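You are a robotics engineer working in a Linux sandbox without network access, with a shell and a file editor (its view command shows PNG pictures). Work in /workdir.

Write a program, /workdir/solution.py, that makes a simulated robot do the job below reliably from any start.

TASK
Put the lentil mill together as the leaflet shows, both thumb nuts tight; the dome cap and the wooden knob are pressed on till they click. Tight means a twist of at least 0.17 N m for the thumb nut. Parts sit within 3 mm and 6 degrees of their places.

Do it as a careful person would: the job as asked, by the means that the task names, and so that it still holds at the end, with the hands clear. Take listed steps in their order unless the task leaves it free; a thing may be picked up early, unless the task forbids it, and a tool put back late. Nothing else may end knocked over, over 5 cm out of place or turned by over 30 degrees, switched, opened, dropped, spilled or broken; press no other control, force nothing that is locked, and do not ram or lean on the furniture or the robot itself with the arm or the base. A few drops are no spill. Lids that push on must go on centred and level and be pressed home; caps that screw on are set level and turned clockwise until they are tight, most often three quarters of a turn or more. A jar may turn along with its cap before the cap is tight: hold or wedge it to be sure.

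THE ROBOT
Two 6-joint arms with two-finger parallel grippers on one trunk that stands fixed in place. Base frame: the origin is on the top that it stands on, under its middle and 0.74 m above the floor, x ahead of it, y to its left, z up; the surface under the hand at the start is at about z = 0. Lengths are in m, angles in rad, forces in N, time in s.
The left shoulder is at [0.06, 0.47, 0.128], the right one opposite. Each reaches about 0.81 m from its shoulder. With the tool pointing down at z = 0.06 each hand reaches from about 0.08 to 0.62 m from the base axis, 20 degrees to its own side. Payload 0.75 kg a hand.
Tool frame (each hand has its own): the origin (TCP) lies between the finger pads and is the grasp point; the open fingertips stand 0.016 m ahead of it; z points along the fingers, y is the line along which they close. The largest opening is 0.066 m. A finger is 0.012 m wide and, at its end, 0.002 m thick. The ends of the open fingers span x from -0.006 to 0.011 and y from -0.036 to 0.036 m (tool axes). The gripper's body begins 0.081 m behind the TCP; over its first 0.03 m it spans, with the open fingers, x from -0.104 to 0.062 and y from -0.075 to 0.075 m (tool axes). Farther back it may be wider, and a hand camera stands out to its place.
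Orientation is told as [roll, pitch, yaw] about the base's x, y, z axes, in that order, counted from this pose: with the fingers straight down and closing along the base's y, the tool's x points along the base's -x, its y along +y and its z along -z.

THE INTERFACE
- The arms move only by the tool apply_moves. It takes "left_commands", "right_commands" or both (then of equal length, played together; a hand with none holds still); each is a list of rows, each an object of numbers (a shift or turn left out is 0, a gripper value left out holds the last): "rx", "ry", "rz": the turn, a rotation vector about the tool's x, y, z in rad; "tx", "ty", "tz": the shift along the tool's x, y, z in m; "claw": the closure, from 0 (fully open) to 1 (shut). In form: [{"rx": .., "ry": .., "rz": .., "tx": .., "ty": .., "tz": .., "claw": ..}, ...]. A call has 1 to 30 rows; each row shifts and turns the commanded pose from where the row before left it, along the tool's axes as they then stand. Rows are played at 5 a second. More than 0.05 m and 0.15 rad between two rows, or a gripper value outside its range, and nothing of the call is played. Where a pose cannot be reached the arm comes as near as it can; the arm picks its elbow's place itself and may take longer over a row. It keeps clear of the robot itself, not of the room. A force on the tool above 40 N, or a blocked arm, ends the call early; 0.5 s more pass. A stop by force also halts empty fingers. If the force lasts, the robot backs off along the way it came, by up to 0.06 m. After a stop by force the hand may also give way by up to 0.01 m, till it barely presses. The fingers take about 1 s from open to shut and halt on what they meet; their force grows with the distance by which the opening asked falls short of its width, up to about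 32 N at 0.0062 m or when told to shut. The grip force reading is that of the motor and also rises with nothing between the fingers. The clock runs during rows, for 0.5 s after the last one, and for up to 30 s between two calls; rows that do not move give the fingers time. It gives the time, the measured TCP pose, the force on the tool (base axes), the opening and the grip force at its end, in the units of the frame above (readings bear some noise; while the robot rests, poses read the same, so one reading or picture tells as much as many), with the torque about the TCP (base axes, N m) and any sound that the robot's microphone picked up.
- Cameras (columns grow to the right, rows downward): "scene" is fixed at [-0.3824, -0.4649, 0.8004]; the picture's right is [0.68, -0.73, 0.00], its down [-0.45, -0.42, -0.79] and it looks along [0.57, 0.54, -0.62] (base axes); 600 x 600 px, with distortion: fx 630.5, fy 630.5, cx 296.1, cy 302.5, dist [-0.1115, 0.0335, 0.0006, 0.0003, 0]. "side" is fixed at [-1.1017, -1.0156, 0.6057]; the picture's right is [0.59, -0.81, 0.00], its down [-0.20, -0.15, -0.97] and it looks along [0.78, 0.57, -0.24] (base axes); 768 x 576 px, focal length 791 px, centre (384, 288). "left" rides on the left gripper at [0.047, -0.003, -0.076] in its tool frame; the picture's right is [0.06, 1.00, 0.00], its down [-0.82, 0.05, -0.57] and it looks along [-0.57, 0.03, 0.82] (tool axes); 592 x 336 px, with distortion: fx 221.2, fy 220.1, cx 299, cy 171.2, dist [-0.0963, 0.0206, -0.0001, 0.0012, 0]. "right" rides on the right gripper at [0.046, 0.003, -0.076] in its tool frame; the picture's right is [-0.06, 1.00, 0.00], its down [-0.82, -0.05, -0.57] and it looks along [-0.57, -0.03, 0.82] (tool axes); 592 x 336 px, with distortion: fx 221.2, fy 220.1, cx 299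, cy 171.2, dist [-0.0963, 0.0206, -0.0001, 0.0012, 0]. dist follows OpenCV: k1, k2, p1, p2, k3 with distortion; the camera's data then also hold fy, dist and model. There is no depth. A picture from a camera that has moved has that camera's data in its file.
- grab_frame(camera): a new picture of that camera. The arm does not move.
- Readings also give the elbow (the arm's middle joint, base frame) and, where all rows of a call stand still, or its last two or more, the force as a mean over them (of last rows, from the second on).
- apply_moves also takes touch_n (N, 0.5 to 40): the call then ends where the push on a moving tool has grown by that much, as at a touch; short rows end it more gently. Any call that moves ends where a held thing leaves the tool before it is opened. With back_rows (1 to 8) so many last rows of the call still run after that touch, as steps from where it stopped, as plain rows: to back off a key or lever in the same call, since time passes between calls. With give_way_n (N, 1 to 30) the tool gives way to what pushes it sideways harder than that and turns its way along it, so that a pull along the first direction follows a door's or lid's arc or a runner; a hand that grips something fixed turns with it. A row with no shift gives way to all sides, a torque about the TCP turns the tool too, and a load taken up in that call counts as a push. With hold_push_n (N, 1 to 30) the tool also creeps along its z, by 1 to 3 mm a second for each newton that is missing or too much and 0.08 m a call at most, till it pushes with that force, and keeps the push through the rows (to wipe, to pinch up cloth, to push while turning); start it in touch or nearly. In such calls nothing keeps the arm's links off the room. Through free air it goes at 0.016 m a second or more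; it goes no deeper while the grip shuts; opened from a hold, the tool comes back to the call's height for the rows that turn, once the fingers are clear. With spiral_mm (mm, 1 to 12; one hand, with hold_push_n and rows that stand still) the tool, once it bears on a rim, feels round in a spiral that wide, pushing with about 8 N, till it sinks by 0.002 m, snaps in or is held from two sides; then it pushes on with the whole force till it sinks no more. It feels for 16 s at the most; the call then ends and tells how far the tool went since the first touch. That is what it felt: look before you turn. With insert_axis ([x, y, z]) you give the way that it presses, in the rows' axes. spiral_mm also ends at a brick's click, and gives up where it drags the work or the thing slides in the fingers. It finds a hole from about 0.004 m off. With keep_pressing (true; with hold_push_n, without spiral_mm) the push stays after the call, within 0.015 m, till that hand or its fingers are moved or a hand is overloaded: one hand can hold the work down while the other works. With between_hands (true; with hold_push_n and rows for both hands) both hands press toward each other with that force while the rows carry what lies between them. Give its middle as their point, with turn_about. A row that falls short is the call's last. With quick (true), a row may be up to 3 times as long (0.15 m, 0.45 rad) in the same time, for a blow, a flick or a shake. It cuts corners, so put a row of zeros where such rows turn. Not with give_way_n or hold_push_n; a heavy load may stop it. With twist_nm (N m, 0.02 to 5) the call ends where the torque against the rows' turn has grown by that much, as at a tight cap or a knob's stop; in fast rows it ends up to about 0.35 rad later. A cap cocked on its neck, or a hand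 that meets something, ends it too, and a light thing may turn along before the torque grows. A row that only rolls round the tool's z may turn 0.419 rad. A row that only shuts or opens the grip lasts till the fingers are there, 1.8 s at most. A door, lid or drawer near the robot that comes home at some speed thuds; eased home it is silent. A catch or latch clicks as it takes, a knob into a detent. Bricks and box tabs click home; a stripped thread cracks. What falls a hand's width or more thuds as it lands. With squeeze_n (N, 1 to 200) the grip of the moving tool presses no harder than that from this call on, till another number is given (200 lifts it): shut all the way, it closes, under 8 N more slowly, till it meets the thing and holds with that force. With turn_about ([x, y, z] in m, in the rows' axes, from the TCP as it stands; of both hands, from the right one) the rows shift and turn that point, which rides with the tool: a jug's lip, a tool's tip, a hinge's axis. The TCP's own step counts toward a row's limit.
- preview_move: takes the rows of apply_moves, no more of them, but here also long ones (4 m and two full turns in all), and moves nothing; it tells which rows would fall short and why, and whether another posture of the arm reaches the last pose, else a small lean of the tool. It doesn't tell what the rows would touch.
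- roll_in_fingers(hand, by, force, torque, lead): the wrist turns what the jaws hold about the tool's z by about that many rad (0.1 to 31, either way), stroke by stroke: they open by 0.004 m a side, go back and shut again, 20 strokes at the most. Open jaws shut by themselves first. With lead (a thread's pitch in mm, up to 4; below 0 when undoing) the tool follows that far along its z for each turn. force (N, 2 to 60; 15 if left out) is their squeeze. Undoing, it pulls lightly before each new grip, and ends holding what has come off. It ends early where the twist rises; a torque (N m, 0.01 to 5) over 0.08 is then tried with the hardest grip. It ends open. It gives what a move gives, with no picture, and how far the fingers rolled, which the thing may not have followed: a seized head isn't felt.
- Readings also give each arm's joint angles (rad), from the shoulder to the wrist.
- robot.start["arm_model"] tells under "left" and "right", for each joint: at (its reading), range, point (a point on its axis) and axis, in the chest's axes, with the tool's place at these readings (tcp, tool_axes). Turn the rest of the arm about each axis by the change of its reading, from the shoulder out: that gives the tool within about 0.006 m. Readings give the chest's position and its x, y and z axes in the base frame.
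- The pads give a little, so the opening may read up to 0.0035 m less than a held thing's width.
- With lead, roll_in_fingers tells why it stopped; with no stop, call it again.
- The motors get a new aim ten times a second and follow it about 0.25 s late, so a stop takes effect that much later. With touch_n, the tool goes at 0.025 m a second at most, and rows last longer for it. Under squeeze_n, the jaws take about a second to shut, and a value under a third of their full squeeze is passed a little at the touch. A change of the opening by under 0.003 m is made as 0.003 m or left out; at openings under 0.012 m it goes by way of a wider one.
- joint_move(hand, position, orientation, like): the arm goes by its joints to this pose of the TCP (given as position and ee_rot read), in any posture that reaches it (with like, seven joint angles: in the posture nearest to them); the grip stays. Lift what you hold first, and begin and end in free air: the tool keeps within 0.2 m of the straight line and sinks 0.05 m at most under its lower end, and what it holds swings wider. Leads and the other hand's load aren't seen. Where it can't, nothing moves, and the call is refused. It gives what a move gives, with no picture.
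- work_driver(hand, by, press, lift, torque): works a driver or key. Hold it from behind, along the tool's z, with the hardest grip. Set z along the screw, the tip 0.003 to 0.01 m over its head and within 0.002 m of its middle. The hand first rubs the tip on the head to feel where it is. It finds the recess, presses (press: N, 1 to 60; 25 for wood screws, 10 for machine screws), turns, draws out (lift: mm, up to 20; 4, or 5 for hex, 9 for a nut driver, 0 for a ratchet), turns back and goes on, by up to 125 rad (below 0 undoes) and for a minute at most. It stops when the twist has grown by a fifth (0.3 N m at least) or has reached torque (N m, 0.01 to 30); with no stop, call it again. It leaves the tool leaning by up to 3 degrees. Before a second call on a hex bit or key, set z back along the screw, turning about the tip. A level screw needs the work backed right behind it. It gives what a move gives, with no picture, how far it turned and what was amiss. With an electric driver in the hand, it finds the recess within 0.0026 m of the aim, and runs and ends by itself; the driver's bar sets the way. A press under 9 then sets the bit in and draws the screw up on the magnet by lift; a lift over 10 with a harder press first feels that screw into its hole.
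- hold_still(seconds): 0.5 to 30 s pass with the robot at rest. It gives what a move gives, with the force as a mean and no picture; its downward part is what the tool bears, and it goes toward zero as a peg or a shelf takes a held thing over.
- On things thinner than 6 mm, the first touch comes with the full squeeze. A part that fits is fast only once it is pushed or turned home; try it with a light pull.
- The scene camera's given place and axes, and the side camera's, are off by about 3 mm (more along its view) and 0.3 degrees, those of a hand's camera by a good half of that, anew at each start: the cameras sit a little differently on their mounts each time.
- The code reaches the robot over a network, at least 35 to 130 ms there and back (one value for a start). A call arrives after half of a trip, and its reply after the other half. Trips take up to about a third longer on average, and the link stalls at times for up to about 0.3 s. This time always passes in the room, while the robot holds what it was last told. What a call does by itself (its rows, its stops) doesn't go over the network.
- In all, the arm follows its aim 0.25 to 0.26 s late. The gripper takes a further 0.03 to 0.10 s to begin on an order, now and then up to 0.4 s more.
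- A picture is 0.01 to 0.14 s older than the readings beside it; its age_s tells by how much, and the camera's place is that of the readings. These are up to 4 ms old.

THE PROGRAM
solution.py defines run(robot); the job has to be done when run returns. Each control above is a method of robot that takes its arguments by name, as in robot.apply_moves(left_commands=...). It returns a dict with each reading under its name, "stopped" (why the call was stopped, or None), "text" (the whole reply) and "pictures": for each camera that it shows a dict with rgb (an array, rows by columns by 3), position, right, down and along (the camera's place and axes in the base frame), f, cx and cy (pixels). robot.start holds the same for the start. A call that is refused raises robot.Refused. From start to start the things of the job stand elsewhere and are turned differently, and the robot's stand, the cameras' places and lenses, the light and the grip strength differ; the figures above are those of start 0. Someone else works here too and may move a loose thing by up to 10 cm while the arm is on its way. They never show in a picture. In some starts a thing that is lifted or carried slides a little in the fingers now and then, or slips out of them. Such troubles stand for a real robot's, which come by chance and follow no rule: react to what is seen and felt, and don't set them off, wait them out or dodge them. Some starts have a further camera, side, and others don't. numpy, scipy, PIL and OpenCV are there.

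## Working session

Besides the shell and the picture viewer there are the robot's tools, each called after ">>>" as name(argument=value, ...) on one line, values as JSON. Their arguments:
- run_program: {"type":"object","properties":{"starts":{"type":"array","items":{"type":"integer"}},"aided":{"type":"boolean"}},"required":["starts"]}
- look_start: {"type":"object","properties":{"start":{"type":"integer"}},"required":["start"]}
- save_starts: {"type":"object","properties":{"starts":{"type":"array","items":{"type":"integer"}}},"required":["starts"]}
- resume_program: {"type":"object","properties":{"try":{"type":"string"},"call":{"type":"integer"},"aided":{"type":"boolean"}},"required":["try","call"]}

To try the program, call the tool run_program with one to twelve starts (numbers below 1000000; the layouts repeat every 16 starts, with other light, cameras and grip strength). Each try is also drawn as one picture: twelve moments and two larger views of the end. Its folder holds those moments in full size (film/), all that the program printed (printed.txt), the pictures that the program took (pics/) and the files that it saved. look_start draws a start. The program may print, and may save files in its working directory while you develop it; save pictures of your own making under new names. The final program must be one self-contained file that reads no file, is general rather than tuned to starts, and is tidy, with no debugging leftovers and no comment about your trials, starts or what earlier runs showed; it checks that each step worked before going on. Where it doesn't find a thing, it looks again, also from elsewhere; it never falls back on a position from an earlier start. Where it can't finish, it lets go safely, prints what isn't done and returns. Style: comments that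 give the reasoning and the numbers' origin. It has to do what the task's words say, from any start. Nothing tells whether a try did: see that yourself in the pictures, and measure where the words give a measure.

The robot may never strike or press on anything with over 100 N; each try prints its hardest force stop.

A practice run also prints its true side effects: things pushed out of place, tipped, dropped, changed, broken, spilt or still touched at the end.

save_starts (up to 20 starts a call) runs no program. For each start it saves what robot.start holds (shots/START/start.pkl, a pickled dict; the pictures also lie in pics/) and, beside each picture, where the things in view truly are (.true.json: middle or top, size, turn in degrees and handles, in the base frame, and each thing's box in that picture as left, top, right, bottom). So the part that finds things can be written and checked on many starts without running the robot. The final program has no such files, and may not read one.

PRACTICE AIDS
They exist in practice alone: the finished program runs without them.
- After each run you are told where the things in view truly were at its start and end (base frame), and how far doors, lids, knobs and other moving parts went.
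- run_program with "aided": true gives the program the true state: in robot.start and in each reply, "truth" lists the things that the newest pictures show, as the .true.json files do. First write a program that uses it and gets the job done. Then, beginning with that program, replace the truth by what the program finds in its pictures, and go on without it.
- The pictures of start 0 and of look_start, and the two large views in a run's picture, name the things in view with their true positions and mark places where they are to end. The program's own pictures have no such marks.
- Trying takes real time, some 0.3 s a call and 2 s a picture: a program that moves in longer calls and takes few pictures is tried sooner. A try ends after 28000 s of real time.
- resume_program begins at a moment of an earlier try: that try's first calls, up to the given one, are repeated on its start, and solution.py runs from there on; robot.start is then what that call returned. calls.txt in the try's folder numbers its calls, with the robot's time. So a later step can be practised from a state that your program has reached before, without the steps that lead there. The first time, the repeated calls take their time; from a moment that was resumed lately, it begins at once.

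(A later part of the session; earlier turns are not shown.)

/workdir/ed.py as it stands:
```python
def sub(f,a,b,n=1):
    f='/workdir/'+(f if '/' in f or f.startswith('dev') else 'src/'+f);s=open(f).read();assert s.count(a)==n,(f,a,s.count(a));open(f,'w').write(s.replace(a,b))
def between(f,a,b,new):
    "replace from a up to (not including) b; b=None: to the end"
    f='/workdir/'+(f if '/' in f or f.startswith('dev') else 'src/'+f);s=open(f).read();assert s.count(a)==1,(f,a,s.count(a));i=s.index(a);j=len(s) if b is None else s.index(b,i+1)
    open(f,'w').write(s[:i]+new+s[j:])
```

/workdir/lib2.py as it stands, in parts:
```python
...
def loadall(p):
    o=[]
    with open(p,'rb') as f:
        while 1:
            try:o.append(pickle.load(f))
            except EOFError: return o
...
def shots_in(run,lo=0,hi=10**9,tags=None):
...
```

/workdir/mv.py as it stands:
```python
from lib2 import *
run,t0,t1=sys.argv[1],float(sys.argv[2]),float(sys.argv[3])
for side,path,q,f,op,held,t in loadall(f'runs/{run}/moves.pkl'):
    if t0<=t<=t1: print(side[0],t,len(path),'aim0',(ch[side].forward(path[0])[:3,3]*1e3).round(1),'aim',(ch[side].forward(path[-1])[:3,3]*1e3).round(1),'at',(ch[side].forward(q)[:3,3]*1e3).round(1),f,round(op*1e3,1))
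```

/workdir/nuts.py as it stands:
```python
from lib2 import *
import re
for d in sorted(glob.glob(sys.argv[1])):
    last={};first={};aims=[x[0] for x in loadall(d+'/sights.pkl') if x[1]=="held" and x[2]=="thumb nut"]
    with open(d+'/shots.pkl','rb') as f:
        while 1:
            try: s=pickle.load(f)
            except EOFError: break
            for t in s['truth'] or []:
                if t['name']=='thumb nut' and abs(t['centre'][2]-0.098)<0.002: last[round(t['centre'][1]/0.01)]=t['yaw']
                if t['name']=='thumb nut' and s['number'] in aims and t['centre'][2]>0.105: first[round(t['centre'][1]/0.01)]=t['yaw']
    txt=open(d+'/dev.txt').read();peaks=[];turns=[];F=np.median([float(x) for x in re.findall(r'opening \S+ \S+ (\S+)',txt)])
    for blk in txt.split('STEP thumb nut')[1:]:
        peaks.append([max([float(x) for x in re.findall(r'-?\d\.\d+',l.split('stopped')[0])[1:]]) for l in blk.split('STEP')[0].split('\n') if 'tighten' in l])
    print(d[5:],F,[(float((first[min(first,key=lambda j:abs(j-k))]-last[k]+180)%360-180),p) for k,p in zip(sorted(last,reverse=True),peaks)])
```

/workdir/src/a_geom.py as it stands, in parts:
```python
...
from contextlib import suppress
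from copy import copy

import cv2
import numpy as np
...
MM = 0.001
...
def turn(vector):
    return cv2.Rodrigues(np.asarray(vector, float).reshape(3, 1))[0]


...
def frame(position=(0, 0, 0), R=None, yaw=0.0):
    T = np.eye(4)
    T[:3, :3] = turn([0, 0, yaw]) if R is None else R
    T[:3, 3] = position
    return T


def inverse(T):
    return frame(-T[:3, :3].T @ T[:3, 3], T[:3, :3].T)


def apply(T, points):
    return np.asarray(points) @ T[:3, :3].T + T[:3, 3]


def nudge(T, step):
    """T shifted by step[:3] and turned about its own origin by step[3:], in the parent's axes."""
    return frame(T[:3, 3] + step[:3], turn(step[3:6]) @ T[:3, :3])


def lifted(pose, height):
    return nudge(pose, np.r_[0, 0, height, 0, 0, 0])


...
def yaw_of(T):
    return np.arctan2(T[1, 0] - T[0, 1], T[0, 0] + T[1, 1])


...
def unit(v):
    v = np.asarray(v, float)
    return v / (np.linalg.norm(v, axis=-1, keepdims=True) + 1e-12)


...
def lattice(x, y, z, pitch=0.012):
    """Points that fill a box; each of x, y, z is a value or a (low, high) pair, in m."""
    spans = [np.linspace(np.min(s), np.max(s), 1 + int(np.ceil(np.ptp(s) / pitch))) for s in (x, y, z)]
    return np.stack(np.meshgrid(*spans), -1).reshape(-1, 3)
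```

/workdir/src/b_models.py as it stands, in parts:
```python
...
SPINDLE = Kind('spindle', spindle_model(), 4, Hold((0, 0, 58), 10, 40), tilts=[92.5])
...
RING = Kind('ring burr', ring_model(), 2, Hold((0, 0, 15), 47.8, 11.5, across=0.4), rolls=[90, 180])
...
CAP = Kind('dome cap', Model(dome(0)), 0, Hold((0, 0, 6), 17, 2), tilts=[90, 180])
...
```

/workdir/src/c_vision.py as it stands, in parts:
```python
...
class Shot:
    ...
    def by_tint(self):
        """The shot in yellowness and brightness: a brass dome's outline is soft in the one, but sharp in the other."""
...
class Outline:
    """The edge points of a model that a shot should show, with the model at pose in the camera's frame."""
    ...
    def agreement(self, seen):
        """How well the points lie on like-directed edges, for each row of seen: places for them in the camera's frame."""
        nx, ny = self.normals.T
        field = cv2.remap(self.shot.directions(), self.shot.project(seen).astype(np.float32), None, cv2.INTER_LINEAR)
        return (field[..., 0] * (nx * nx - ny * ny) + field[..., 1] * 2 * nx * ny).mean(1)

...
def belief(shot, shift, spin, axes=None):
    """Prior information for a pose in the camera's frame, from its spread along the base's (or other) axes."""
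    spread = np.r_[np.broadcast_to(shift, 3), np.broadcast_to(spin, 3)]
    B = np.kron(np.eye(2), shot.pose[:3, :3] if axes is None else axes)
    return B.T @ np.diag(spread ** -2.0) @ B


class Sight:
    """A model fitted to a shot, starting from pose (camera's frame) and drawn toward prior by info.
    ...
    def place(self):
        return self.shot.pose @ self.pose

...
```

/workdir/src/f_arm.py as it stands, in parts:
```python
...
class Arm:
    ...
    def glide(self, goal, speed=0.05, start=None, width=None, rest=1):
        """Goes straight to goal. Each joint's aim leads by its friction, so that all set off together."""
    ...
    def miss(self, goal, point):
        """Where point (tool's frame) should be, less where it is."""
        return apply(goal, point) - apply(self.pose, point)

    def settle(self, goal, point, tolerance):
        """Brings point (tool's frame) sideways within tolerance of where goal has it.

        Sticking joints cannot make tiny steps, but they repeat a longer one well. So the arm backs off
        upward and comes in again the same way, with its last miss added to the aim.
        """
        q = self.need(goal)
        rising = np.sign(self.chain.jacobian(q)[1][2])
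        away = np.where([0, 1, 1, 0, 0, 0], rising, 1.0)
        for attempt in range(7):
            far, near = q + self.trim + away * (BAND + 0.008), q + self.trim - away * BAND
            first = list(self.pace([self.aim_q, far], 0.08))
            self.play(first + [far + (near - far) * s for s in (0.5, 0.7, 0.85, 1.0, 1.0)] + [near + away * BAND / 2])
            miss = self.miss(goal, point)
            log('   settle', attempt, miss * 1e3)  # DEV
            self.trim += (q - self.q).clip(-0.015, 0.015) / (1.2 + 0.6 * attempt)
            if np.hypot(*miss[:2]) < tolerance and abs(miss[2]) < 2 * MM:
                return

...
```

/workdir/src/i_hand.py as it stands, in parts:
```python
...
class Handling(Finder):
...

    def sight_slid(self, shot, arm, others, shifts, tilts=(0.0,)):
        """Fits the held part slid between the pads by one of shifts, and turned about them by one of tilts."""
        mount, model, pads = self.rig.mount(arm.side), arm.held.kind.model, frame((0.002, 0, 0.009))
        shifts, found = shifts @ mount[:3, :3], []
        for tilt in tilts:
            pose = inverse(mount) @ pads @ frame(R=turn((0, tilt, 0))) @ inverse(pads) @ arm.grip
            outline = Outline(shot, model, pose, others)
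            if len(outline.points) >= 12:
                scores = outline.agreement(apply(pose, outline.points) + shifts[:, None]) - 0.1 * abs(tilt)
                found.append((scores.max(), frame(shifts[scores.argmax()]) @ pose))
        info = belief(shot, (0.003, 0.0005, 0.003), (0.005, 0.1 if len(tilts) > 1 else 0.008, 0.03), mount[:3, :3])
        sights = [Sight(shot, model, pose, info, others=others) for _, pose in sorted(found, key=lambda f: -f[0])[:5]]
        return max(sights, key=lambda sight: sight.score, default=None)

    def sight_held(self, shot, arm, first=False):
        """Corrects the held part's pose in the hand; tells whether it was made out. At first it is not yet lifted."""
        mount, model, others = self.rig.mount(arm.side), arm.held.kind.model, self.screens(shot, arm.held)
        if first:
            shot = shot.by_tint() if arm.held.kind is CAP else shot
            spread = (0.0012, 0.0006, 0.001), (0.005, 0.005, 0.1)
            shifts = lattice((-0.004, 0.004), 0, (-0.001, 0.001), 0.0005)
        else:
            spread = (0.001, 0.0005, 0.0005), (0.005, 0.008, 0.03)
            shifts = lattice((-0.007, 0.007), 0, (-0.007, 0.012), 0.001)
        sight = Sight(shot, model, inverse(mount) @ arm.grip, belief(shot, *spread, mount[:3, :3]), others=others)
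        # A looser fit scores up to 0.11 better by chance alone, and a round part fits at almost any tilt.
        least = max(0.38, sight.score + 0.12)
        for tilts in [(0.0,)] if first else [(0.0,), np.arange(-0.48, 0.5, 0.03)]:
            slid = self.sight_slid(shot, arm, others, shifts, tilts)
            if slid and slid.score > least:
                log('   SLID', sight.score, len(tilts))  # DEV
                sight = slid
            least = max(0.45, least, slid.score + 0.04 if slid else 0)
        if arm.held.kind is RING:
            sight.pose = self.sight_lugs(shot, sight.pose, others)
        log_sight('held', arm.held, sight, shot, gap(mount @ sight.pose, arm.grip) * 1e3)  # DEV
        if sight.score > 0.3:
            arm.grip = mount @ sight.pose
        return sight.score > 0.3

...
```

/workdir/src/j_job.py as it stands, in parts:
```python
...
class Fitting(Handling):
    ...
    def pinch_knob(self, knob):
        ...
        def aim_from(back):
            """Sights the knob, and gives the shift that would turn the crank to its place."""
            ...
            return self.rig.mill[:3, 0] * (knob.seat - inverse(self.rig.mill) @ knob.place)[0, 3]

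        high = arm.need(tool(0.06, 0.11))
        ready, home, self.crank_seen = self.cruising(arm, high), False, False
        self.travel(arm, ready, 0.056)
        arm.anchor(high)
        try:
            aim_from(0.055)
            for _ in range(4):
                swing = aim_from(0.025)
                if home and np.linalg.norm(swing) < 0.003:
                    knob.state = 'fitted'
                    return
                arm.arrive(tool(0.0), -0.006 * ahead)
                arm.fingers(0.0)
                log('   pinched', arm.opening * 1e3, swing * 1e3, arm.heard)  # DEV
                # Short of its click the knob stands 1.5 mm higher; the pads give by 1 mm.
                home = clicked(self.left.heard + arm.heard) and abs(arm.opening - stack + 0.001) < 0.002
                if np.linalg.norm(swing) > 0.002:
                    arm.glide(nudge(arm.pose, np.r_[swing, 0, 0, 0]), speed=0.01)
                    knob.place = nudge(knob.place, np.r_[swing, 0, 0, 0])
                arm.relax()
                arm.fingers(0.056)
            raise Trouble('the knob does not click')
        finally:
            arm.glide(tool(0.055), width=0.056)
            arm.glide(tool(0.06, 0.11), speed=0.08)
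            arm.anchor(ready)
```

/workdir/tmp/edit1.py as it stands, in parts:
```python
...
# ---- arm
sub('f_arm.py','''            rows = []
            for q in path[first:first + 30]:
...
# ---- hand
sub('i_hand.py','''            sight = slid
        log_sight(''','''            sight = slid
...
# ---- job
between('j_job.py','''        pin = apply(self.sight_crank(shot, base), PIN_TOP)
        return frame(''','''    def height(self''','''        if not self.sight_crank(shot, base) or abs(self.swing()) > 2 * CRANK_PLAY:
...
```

```bash
cd /workdir && export PYTHONPATH=/workdir:$PYTHONPATH OPENBLAS_NUM_THREADS=1 && python3 nuts.py 'runs/032*'; for s in 106 108 112 116; do echo == $s; sed -n '/knob on/,$p' runs/032_start$s/dev.txt | grep -v "CHECK\|mill" | cut -c1-150; done; cat start0/pics/000_scene.json | head -c 600; ls start0/pics shots/0/pics
```

```text
032_start105 33.0 [(27.0, [0.33]), (24.0, [0.18, 0.25, 0.29])]
032_start106 27.95 [(28.0, [0.3, 0.29]), (9.0, [0.28, 0.23])]
032_start107 28.0 [(27.0, [0.27, 0.3]), (25.0, [0.33, 0.12, 0.29])]
032_start108 33.0 [(20.0, [0.31]), (27.0, [0.19, 0.34, 0.38])]
032_start109 33.1 [(30.0, [0.39]), (31.0, [0.38])]
032_start110 25.05 [(24.0, [0.22, 0.22]), (24.0, [0.3])]
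032_start111 29.9 [(28.0, [0.34]), (30.0, [0.35])]
032_start112 33.1 [(26.0, [0.37]), (24.0, [0.31, 0.37])]
032_start113 29.9 [(24.0, [0.27, 0.23]), (24.0, [0.27, 0.29])]
032_start114 22.85 [(25.0, [0.3, 0.22]), (24.0, [0.26, 0.28])]
032_start115 31.0 [(28.0, [0.39]), (28.0, [0.2, 0.3, 0.33])]
032_start116 33.0 [(31.0, [0.44]), (30.0, [0.27, 0.43])]
== 106
   knob on 6.955 6.472
ROUND wooden knob perched 3 1507.0
   #120 crank 0.51 355 [ 0.8  0.1 -0.1 -4.8 -3.  32.6] 
   #120 crank 0.61 402 [ 0.7  0.1 -0.2 -5.2  2.8 36.7] 
ROUND wooden knob perched 4 1511.7
   #121 loose 0.54 107 [341.2   7.7 141.4] -88 [ 0.1 -0.6 -1.1 22.5  4.5 -0. ] T[348, 4, 156] -3 3
   #122 loose 0.46 107 [341.2   7.4 141.9] -88 [-0.  -0.4  0.5 17.5 -2.9 -0. ] T[348, 4, 156] -3 3
   arrive [ 0.7 -0.3  4.3] [ 7.8 -3.9 -1.3]
   arrive [-1.  -0.2  1.6] [-0.3 -3.7  2.4]
   pinched 39.8 [-3.2 -0.  -0. ]  snap
   #123 loose 0.58 107 [340.9   7.4 140. ] -88 [ 2.9  0.  -1.9 23.   3.5 -0. ] T[348, 4, 155] -3 4
== 108
   knob on 0.053 12.863
ROUND wooden knob perched 4 1314.2
   #113 crank 0.5 357 [ 0.1  0.  -0.3 -4.  -1.7 52.5] 
   #113 crank 0.6 400 [ 0.1  0.  -0.5 -3.8  4.4 55.8] 
ROUND wooden knob perched 5 1318.6
   #114 loose 0.65 107 [356.9   3.1 141.6] -87 [ 0.8 -0.4 -0.6 19.3  1.3 -0. ] T[349, 4, 156] 99 3
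   #115 loose 0.72 107 [356.5   2.9 141.7] -87 [-0.3 -0.1  0.2 23.2  3.2 -0. ] T[349, 4, 156] 99 3
   arrive [ 1.  -0.7  3.1] [ 7.6 -3.8 -4.6]
   arrive [1.4 0.1 1.3] [ 1.3  1.3 -3.8]
   pinched 39.5 [-4.3 -0.  -0. ]  snap
   #116 loose 0.66 107 [354.7   1.7 139.7] -87 [ 2.5 -1.2 -2.  34.1  4.9  0. ] T[348, 3, 155] 99 4
== 112
   knob on 1.288 11.736
ROUND wooden knob perched 4 1170.7
   #104 crank 0.46 354 [ 0.2 -0.8 -0.3  1.2 -1.1 35.8] 
   #104 crank 0.62 401 [ 0.3 -0.8 -0.5  0.  -1.4 34.4] 
ROUND wooden knob perched 5 1174.9
   #105 loose 0.54 107 [346.3  51.5 141.3] -88 [ 1.1 -0.1 -0.7  9.8  2.2  0. ] T[348, 54, 156] 95 4
   #106 loose 0.55 108 [346.7  52.  141.4] -88 [ 0.4  0.5  0.1 18.   6.7  0. ] T[348, 54, 156] 95 4
   arrive [ 0.1 -0.6  4.2] [ 6.7 -2.7 -0.8]
   arrive [-0.7  0.6  1.3] [ 3.2 -0.8  6.1]
   pinched 39.7 [-3.9  0.  -0. ]  snap
   #107 loose 0.54 103 [345.1  51.4 140.3] -88 [ 2.3 -0.6 -1.1 24.1  8.   0. ] T[347, 54, 155] 94 3
== 116
   knob on 1.321 9.683
ROUND wooden knob perched 3 1147.1
   #103 crank 0.42 353 [ 0.6 -1.3 -0.2  2.8  0.1  4.8] 
   #103 crank 0.56 419 [ 0.5 -1.3 -0.3  4.2  5.   8.9] 
ROUND wooden knob perched 4 1151.3
   #104 loose 0.52 106 [351.7   4.6 138.8] -90 [-0.6 -0.4 -3.1 24.3  4.3 -0. ] T[347, 3, 155] -9 4
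   #105 loose 0.45 102 [352.8   4.8 139.1] -90 [ 1.1  0.2  0.3 15.7  6.9  0. ] T[347, 3, 155] -9 4
   arrive [ 0.8 -1.6  2.4] [ 0.5 -1.2 -6.1]
   arrive [ 0.1 -0.9  1. ] [ 2.8 -1.6 -0. ]
   pinched 39.5 [-1.6  0.  -0. ]  snap
   #106 loose 0.6 99 [353.    4.9 137.6] -90 [ 0.2  0.1 -1.5 18.6  4.9 -0. ] T[347, 3, 154] -9 4
{"position": [-0.3824, -0.4649, 0.8004], "right": [0.6838, -0.7297, 0.0], "down": [-0.4513, -0.4229, -0.7858], "along": [0.5734, 0.5373, -0.6185], "f": 630.5, "cx": 296.1, "cy": 302.5, "fy": 630.5, "dist": [-0.1115, 0.0335, 0.0006, 0.0003, 0], "model": "radial", "age_s": 0.04}shots/0/pics:
000_left.json
000_left.png
000_left.true.json
000_right.json
000_right.png
000_right.true.json
000_scene.json
000_scene.png
000_scene.true.json
000_side.json
000_side.png
000_side.true.json

start0/pics:
000_left.json
000_left.png
000_right.json
000_right.png
000_scene.json
000_scene.png
000_side.json
000_side.png
```

```bash
cd /workdir && for s in 106 110; do echo == $s; grep -m1 -B22 -A3 TROUBLE runs/032_start$s/dev.txt | grep -v CHECK | cut -c1-170; done
```

```text
== 106
   #43 aim 0.72 370 [ 0.3  0.2  0.2 -1.  -0.8  0.6] 
   settle 0 [ 1.4 -2.6  4.8]
   settle 1 [-0.2  1.  -1.7]
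   settle 2 [-0.8  0.2  0.4]
   settle 3 [ 1.2 -0.8 -1.2]
   settle 4 [ 1.9 -1.8  1.2]
   settle 5 [ 0.5 -1.2  0.6]
   settle 6 [-1.   1.2 -0.7]
   over [ 1.2 -1.4 15.6 -5.8 -7.1 -0.7]
   dipped [ 1.4 -1.6 11.3 -5.8  1.5  5.4] [-2.9  3.6  5.3] 
   felt  since the first touch: [-0.0017, 0.0022, -0.0041]
   SLID 0.211 1
   #44 held 0.38 321 [339.2  69.2  66.4] -1 [-3.3  0.8 -1.2 -0.8 -1.8 27.9] T[345, 70, 110] -76 3
   wiggle 0 [  1.2  -3.7  10.2 -14.1 -25.2 -22.6] [ 2.9 -1.2  6.8]
   felt  since the first touch: [0.0032, 0.0, -0.0043]
   SLID 0.246 1
   #45 held 0.42 311 [339.   66.6  66.7] 1 [-1.5 -0.2 -4.3  1.  -0.4 -1.4] T[346, 67, 110] -74 2
   wiggle 1 [  1.   -6.3  10.5 -16.6  -3.3  12.9] [ 6.3 -2.2  8.3]
   felt  since the first touch: [-0.0026, 0.0017, -0.0037]
   SLID 0.315 1
   #46 held 0.44 301 [330.1  68.   67.6] 1 [-0.4 -0.3 -4.6  1.4  7.2 -6.7] T[337, 66, 110] -74 1
   wiggle 2 [ -7.8  -4.9  11.4 -15.3 -14.4  12.5] [ 8.  -4.3  7.5]
TROUBLE the spindle does not go on ['advance:2804', 'seat_part:2728', 'slide_down:2326']
ROUND spindle held 3 444.7
   #47 held 0.43 298 [324.4  67.3  67.1] 1 [ 0.1 -0.1 -0.1  0.8  5.2 -1.6] T[331, 65, 110] -75 1
   #48 held 0.45 304 [239.1 118.6  33.6] 30 [ 0.2 -0.1 -0.5 -1.3  1.4  8.7] T[247, 116, 75] -46 1
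== 110
ROUND mill crank loose 2 871.6
  plan mill crank 0.025 [array([  0. , -60.1]), array([  0. , -90.2])]
   #72 loose 0.51 248 [187.5  64.5  -0. ] -60  T[199, 37, 13] -60 0
   arrive [-0.2 -0.4  0.7] [ 0.2 -1.8 -1.4]
   opening 11.0 11.0 25.5
   #73 held 0.45 216 [188.7  65.3   0.1] -60 [-0.7  0.2 -0.5 -0.5  0.5  5.7] T[200, 38, 13] -60 0
ROUND mill crank held 3 889.6
   #74 held 0.5 216 [348.5 119.  169.5] -90 [-0.1 -0.1  0.2 -1.1 -4.3 -5. ] T[344, 88, 182] -89 1
   #74 aim 0.44 72 [ 0.3 -0.  -0.1  0.   0.2 -0.4] 
   #75 held 0.48 216 [349.7 120.3 153.2] -90 [-0.1  0.   0.1 -0.5  0.   0.3] T[345, 89, 166] -90 0
   #75 aim 0.37 62 [ 0.2 -0.   0.1  0.1  0.2 -0.3] 
   settle 0 [ 0.4 -1.   2.2]
   settle 1 [0.7 0.2 2.2]
   settle 2 [ 0.1  0.2 -0.4]
   over [ -0.4   0.2  22.7 -22.4 -15.3  -0.4]
   dipped [ 0.4 -1.   9.8 -2.7 -1.4 -1.2] [-4.9  5.7  0.9] 
   felt  since the first touch: [0.0007, -0.0011, -0.0037]
   SLID 0.302 33
   #76 held 0.46 229 [350.7 119.1 133.8] -89 [  1.   -0.4  -5.4   1.  178.8 -14.3] T[347, 86, 140] -89 11
   wiggle 0 [  1.1  -0.8   1.  188.3   0.9  22.3] [ 3.1 -2.  10.9]
   #77 held 0.47 227 [349.4 118.9 138.4] -90 [  0.1   0.3  -0.2   0.6 -17.1  14.3] T[345, 86, 146] -90 8
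TROUBLE the mill crank does not go all the way down ['advance:2804', 'seat_part:2728', 'slide_down:2337']
ROUND mill crank held 4 931.9
   #78 held 0.48 227 [349.9 118.2 138.8] -90 [-0.   0.   0.3  0.5 -4.6 -0. ] T[346, 86, 147] -90 7
   #79 held 0.52 231 [206.1 185.6  28. ] -60 [-0.1  0.   0.4 -0.  -5.9 -2. ] T[217, 158, 41] -60 1
```

```bash
cd /workdir && export PYTHONPATH=/workdir:$PYTHONPATH OPENBLAS_NUM_THREADS=1 && awk '/STEP thumb nut/{n++} n==2' runs/032_start106/dev.txt | sed '/STEP spacer/q' | grep -v CHECK | cut -c1-150 | tail -42; sed -n '/STEP spindle/,/#43 aim/p' runs/032_start106/dev.txt | cut -c1-150; python3 mv.py 032_start108 1330 1400 | tail -12
```

```text
   settle 2 [-0.5 -0.9  2.6]
   settle 3 [ 0.4 -0.6 -1.1]
   regrip 0.11 [-0.2 -0.6 -1.8] [-1.8 -3.4  0.4]
   rolled 4.127 0.15 [-5.2  7.4  0.4] 22.0 False
   settle 0 [1.1 0.8 3.7]
   settle 1 [ 0.2 -1.3 -2.3]
   settle 2 [ 1.4 -2.1  5.4]
   settle 3 [-0.5  0.1  0.4]
   regrip 0.09 [-0.9  0.8 -0.5] [4.5 2.9 2.8]
   rolled 3.191 0.1 [ 4.  -8.3  9.4] 22.0 False
   settle 0 [ 1.6 -0.6  3.4]
   settle 1 [ 0.8 -0.7  1.3]
   regrip 0.1 [ 0.6 -1.2 -1.1] [-1.5  1.9  2.1]
   rolled 2.254 0.09 [ 0.7 -1.7  3.2] 22.9 False
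   settle 0 [ 1.2 -0.4  1.3]
   settle 1 [-0.4 -1.3  7.7]
   settle 2 [-0.2  0.7 -3.7]
   settle 3 [ 1.3 -0.6 -1.9]
   settle 4 [ 0.3  0.3 -2. ]
   settle 5 [-1.4  0.8  0.4]
   settle 6 [-0.  -0.   3.7]
   regrip 0.07 [ 0.6 -0.7 -2.5] [ 2.5 -0.2  2.2]
   rolled 1.318 0.09 [-5.3  7.5  0. ] 22.7 False
   regrip 0.09 [ 0.7 -1.7  2.3] [-15.9 -11.5  -7.6]
   rolled 0.38 0.13 [ 2.2 -6.7  5.7] 22.0 False
   settle 0 [ 1.2 -1.1  4.2]
   settle 1 [-0.2  0.2 -0.9]
   regrip 0.1 [-1.3  1.  -3.9] [17.  12.6  4.6]
   !! stopped in row 26 (left hand): the torque grew by the amount asked; the commanded pose is now the measured one
   rolled -0.179 -0.18 [ 4.7 -7.1  3.4] 22.0 True
   settle 0 [ 0.2 -0.4  2.4]
   settle 1 [ 1.5 -0.5  7. ]
   settle 2 [ 0.1 -0.2 -1.3]
   regrip 0.07 [-0.2 -0.6 -2.7] [1.7 5.  0.6]
   tighten 0.09 0.00 -0.03 0.28 -0.03 
   rolled -0.274 0.06 [ 0.7 -2.9  1.2] 21.4 1
   settle 0 [ 0.2 -0.9  3.3]
   settle 1 [ 0.9 -0.3 -2.8]
   settle 2 [ 0.1  0.2 -0.1]
   regrip 0.11 [-1.   1.  -0.2] [8.5 3.9 2.2]
   tighten 0.09 0.00 0.07 0.23 0.00 
STEP spacer collar loose 1 1293.8
STEP spindle loose 1 340.6
  plan spindle 1.525 [array([-28.6, -89.4]), array([-28.6, -89.7])]
   #40 loose 0.74 332 [380.8 -70.2  16.7] 2  T[386, -73, 59] -89 0
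   arrive [-0.9  0.5  0.3] [-1.9  3.4 -0.9]
   opening 8.8 10.0 28.2
   #41 held 0.6 318 [379.9 -69.8  17.1] 1 [ 1.4 -0.1 -0.9  0.2 -0.6 10.4] T[385, -72, 59] -89 0
   CHECK spindle held 179
ROUND spindle held 2 354.7
   #42 held 0.65 318 [334.7  71.4  93.7] 0 [ 0.  -0.2 -0.1  1.5 -3.9 -2.1] T[342, 68, 136] -90 1
   #42 aim 0.75 386 [ 0.4  0.1  0.1 -0.2 -0.2  1.2] 
   #43 held 0.72 318 [335.8  72.7  68.3] 0 [ 0.  -0.  -0.   0.8 -1.5 -0.2] T[343, 70, 110] -90 1
   #43 aim 0.72 370 [ 0.3  0.2  0.2 -1.  -0.8  0.6] 
r 1338.5 6 aim0 [327.9 -36.9 147.8] aim [341.4 -17.7 148.7] at [337.3 -18.5 138.8] [-4.3 -5.5  1.7] 56.3
r 1340.5 6 aim0 [340.6 -12.4 147.8] aim [351.4   4.9 149.1] at [349.1   1.6 139. ] [-4.1 -5.7  2.7] 56.3
r 1341.5 2 aim0 [349.5  -3.9 157.2] aim [348.8  -5.6 158. ] at [346.7  -4.1 140.5] [ 4.1  5.1 -4.7] 56.3
r 1342.7 3 aim0 [352.3   2.2 150.8] aim [353.3   3.7 151.3] at [348.7   0.9 140.7] [-4.  -5.2  2.1] 56.3
r 1348.7 3 aim0 [353.3   3.7 151.3] aim [353.3   3.7 151.3] at [350.4   0.8 141. ] [-3.4 -2.4  2.2] 39.5
r 1350.5 6 aim0 [348.2   1.4 157.2] aim [344.5   1.4 157.1] at [347.7  -0.2 140.8] [ 5.1  7.4 -4.2] 39.5
r 1351.2 1 aim0 [349.4   0.9 153.4] aim [349.4   0.9 153.4] at [347.6  -0.1 141. ] [-0.2 -1.3  1.9] 39.5
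r 1352.6 3 aim0 [349.4   0.9 153.4] aim [349.4   0.9 153.4] at [347.3  -0.  140.9] [-0.7 -1.3 -0.4] 55.7
r 1354.4 6 aim0 [341.8  -4.3 157.2] aim [330.9 -19.5 157.5] at [333.  -21.3 141. ] [ 3.9  5.9 -4.7] 55.7
r 1356.4 6 aim0 [332.8 -28.4 157.2] aim [321.6 -48.5 154.7] at [319.8 -45.9 142.3] [ 2.9  5.3 -3.9] 55.7
r 1359.0 10 aim0 [323.9 -44.9 169.8] aim [319.9 -53.2 271.2] at [319.  -51.1 251.7] [ 0.1  0.5 -5.4] 55.7
r 1366.7 14 aim0 [ 315.3 -104.8  261.6] aim [ 360.3 -451.2  275.3] at [ 361.2 -448.7  269.4] [6.9 1.  4.6] 55.7
```

```bash
cd /workdir && export PYTHONPATH=/workdir:$PYTHONPATH OPENBLAS_NUM_THREADS=1 && awk '/STEP thumb nut/{n++} n==2' runs/032_start106/dev.txt | sed '/STEP spacer/q' | grep -v "CHECK\|settle" | cut -c1-170 | grep -A14 "ROUND thumb nut held" | head -24; echo; awk '/STEP thumb nut/{n++} n==2' runs/031_start98/dev.txt | sed '/STEP spacer/q' | grep -v "CHECK\|settle" | cut -c1-170 | grep -A34 "ROUND thumb nut held" | grep -v regrip;  for f in runs/03[12]*/dev.txt; do grep -B1 -m100 "regrip\|rolled" $f | grep "rolled.*True" | awk '{printf "%s ", $2}'; done
```

```text
ROUND thumb nut held 5 1046.3
   #93 held 0.88 90 [335.4   1.3 116. ] -120 [ 0.  -0.   0.   0.3 -2.  -0.1] T[341, -1, 123] -169 0
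   #93 aim 0.63 81 [ 0.7 -0.3  0.1  0.1  0.5  0.4] 
   #94 held 0.84 90 [337.1   0.1 102.8] -120 [ 0.1  0.  -0.1  0.1 -0.2  0. ] T[343, -2, 110] -169 1
   #94 aim 0.56 64 [ 0.6 -0.3  0.1  0.1  0.4  0.3] 
   over [ -1.9  -2.2  13.  -11.6  -3.2  -4.3]
   dipped [ -1.9  -2.2  12.9 -11.6  -3.2  -4.3] [-5.3  7.4  2.2] 
   felt  since the first touch: [0.001, 0.0016, -0.006] | stopped in row 5 (left hand): it sank and bears again, or is held from two sides; the commanded pose is now the 
   SLID 0.211 33
   #95 held 0.78 87 [338.9   3.4  98. ] -120 [  3.5  -0.   -1.7  -0.8 311.3   3.1] T[344, -2, 105] -162 18
   wiggle 0 [  0.2   1.1   8.4 291.2 -88.   -3.1] [ 3.1 -5.   3.2]
   regrip 0.09 [-0.4  0.8 -0.4] [2.9 5.  1. ]
   rolled 5.064 0.12 [ 1.8 -2.8  7.7] 22.0 False
   regrip 0.11 [-0.2 -0.6 -1.8] [-1.8 -3.4  0.4]
   rolled 4.127 0.15 [-5.2  7.4  0.4] 22.0 False

ROUND thumb nut held 2 752.0
   #81 held 0.85 86 [340.5  -0.7 116. ] -74 [ 0.1 -0.1 -0.   0.  -2.6 -0.1] T[346, 1, 123] -166 0
   #81 aim 0.55 62 [-0.8 -0.1  0.   0.2 -0.5 -0.5] 
   #82 held 0.88 85 [341.2  -2.2 102.7] -75 [ 0.   0.  -0.1  0.1 -1.2 -0. ] T[346, -1, 109] -166 0
   #82 aim 0.53 60 [-0.7 -0.1  0.1  0.1 -0.4 -0.4] 
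   over [-0.1 -0.8 13.2 -4.3 -3.4 -2.8]
   dipped [-1.2 -0.4  7.8  5.   6.3 -1.9] [-10.1  15.5  -2.4] 
   rolled 5.664 0.13 [-11.6  17.4   3. ] 22.0 False
   rolled 4.728 0.13 [  5.3 -10.1   7.8] 22.0 False
   rolled 3.791 0.1 [-3.9  5.8  0. ] 22.0 False
   rolled 2.854 0.12 [-0.8  1.3  1.9] 22.9 False
   rolled 1.915 0.09 [-7.3  9.4  0.4] 22.0 False
   rolled 0.98 0.11 [-7.5 10.8 -0.2] 22.0 False
   rolled 0.042 0.13 [ 0.8 -1.7  2. ] 22.9 False
   !! stopped in row 23 (left hand): the torque grew by the amount asked; the commanded pose is now the measured one
   rolled -0.376 -0.24 [-2.2  3.3 -1.7] 22.0 True
   tighten 0.1 0.00 0.23 0.24 0.12 
   rolled -0.47 0.22 [  5.3 -11.1   6. ] 20.3 1
   tighten 0.1 0.00 0.10 0.36 0.22 
STEP spacer collar loose 1 975.8
-0.105 -0.094 -0.165 -0.067 -0.16 -0.222 -0.151 -0.237 -0.066 -0.076 -0.068 -0.073 -0.063 -0.05 -0.152 -0.063 -0.076 -0.105 -0.053 -0.069 -0.097 -0.093 -0.133 -0.376 -0.111 -0.107 -0.17 -0.087 -0.133 -0.26 -0.098 -0.179 -0.093 -0.093 -0.113 -0.078 -0.141 -0.107 -0.038 -0.095 -0.124 -0.089 -0.246 -0.073 -0.1 -0.103 -0.464 -0.067 -0.067 -0.101 -0.1 -0.164 -0.064 -0.09 
```

```bash
cd /workdir && export PYTHONPATH=/workdir:$PYTHONPATH OPENBLAS_NUM_THREADS=1 && cp -r src old/src_032 && cat > tmp/e.py <<'E'
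from ed import *
between('i_hand.py','    def sight_slid(self','        if arm.held.kind is RING:','''    def sight_slid(self, shot, arm, others, shifts, tilts=(0.0,), spins=(0.0,)):
        """Fits the held part slid between the pads by one of shifts, tilted about them, and spun about its own axis."""
        mount, model, pads = self.rig.mount(arm.side), arm.held.kind.model, frame((0.002, 0, 0.009))
        shifts, found = shifts @ mount[:3, :3], []
        for tilt, spin in product(tilts, spins):
            pose = inverse(mount) @ pads @ frame(R=turn((0, tilt, 0))) @ inverse(pads) @ arm.grip @ frame(yaw=spin)
            outline = Outline(shot, model, pose, others)
            if len(outline.points) >= 12:
                scores = outline.agreement(apply(pose, outline.points) + shifts[:, None]) - 0.1 * abs(tilt)
                found.append((scores.max(), frame(shifts[scores.argmax()]) @ pose))
        info = belief(shot, (0.003, 0.0005, 0.003), (0.005, 0.1 if len(tilts) > 1 else 0.008, 0.03), mount[:3, :3])
        sights = [Sight(shot, model, pose, info, others=others) for _, pose in sorted(found, key=lambda f: -f[0])[:5]]
        return max(sights, key=lambda sight: sight.score, default=None)

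    def sight_held(self, shot, arm, first=False):
        """Corrects the held part's pose in the hand; tells whether it was made out. At first it is not yet lifted."""
        kind, mount, others = arm.held.kind, self.rig.mount(arm.side), self.screens(shot, arm.held)
        # The ways in which it may have moved, the simplest first, each with the least score that bears it out.
        if first:
            shot = shot.by_tint() if kind is CAP else shot
            spread = (0.0012, 0.0006, 0.001), (0.005, 0.005, 0.1)
            ways = [(0.38, lattice((-0.004, 0.004), 0, (-0.001, 0.001), 0.0005))]
        else:
            spread = (0.001, 0.0005, 0.0005), (0.005, 0.008, 0.03)
            shifts = lattice((-0.007, 0.007), 0, (-0.007, 0.012), 0.001)
            ways = [(0.5, shifts), (0.45, shifts, np.linspace(-0.48, 0.48, 33))]
        sight = Sight(shot, kind.model, inverse(mount) @ arm.grip, belief(shot, *spread, mount[:3, :3]), others=others)
        if kind is SPINDLE and not first and sight.score < 0.45:
            ways.append((0.5, shifts, np.linspace(-0.15, 0.15, 7), np.linspace(-0.7, 0.7, 11)))
        # A looser fit scores up to 0.11 better by chance alone, and a round part fits at almost any tilt.
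        bar = sight.score + 0.12
        for least, *way in ways:
            slid = self.sight_slid(shot, arm, others, *way)
            if slid and slid.score > max(least, bar):
                log('   SLID', sight.score, len(way))  # DEV
                sight, bar = slid, slid.score + 0.04
''')
sub('i_hand.py','        if arm.held.kind is RING:\n            sight.pose','        if kind is RING:\n            sight.pose')
sub('a_geom.py','from copy import copy\n','from copy import copy\nfrom itertools import product\n')
sub('f_arm.py','for attempt in range(7):','for attempt in range(10):')
sub('f_arm.py','''            if np.hypot(*miss[:2]) < tolerance and abs(miss[2]) < 2 * MM:''','''            # Its stops scatter by a millimetre, so the longer it tries, the more will do.
            if np.hypot(*miss[:2]) < tolerance + 0.1 * MM * attempt and abs(miss[2]) < (2 + 0.5 * attempt) * MM:''')
sub('j_job.py','''            for _ in range(4):
                swing = aim_from(0.025)
                if home and np.linalg.norm(swing) < 0.003:''','''            for allowed in (0.0, 0.0015, 0.002, 0.003, 0.004):
                swing = aim_from(0.025)
                if home and np.linalg.norm(swing) < allowed:''')
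sub('j_job.py','''                if np.linalg.norm(swing) > 0.002:
                    arm.glide(nudge(arm.pose, np.r_[swing, 0, 0, 0]), speed=0.01)
''','''                if np.linalg.norm(swing) > 0.0012:
                    # The pads' give and the spindle's play take up 1.5 mm of the hand's way.
                    arm.glide(nudge(arm.pose, np.r_[swing + 0.0015 * unit(swing), 0, 0, 0]), speed=0.01)
''')
E
python3 tmp/e.py; cat > tmp/t.py <<'E'
from lib2 import *
S=shots_in('032_start106',43,47);SG={x[0]:x for x in loadall('runs/032_start106/sights.pkl') if x[1]=='held'}
class A: side='left'
class P: kind=SPINDLE
class R:
    def mount(s,side): return M
class J(Handling):
    def __init__(s): s.rig=R()
    def screens(s,*a): return []
def log_sight(tag,part,sight,shot,extra): print(shot.number,round(sight.score,2),sight.place[:3,3]*1e3,np.degrees(yaw_of(sight.place)),extra,[(t['centre'],t['yaw'],t['tilt']) for t in shot.truth if t['name']=='spindle'])
log=print
M=inverse(S[43].tool)@S[43].pose;a=A();a.held=P();a.grip=M@SG[43][3]
import time
for n in (44,45,46,47):
    t=time.time();M=inverse(S[n].tool)@S[n].pose;J().sight_held(S[n],a);print(time.time()-t)
E
python3 tmp/t.py
```

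```text
Traceback (most recent call last):
  File "/workdir/tmp/t.py", line 15, in <module>
    t=time.time();M=inverse(S[n].tool)@S[n].pose;J().sight_held(S[n],a);print(time.time()-t)
                                                 ~~~~~~~~~~~~~~^^^^^^^^
  File "<string>", line 2134, in sight_held
NameError: name 'log_sight' is not defined
```

```bash
cd /workdir && export PYTHONPATH=/workdir:$PYTHONPATH OPENBLAS_NUM_THREADS=1 && sed -i 's/^log=print/import lib2;lib2.log=print;lib2.log_sight=log_sight/' tmp/t.py && python3 tmp/t.py; sed -n '/^def spindle_model/,/^def /p' src/b_models.py
```

```text
   SLID 0.24867622587818383 3
44 0.6 [339.276  69.105  66.824] 14.685301769491781 [  -3.524    0.895   -1.573 -127.34   -37.056 -213.887] [([0.345, 0.07, 0.11], -76.0, 3)]
0.8501231670379639
   SLID 0.3813819271563138 1
45 0.66 [338.895  67.219  67.863] 17.00780691391366 [-1.237 -0.333 -5.316  1.504  2.729 -6.949] [([0.346, 0.067, 0.11], -74.0, 2)]
0.8924434185028076
   SLID 0.44736959023935396 1
   SLID 0.5971052930634305 2
46 0.65 [330.098  68.474  68.001] 17.042431094193315 [-0.164 -0.264 -3.804  2.806 49.088 -9.1  ] [([0.337, 0.066, 0.11], -74.0, 1)]
0.8726234436035156
47 0.65 [324.386  67.712  67.403] 16.79652625374642 [ 0.013 -0.053  0.029  1.286  0.094 -0.058] [([0.331, 0.065, 0.11], -75.0, 1)]
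0.32010650634765625
def spindle_model():
    """Origin under its shoulder."""
    return Model(
        Lathe([(0, -12), (5, -12), (5, 0), (8, 0), (8, 10), (0, 10)], rims=[1, 3, 4], pitch=1),
        Block((-5, -5, 10), (5, 5, 25.9), 1),
        Lathe([(5, 25.9), (5, 76.3), (0, 76.3)], rims=[1]),
        Block((-3.5, -3.5, 76.3), (3.5, 3.5, 86.7), 1),
        Lathe([(2.3, 88.2), (2.3, 95.5), (1.8, 96), (0, 96)], rims=[0, 2], pitch=0.8))


def hopper_model():
```

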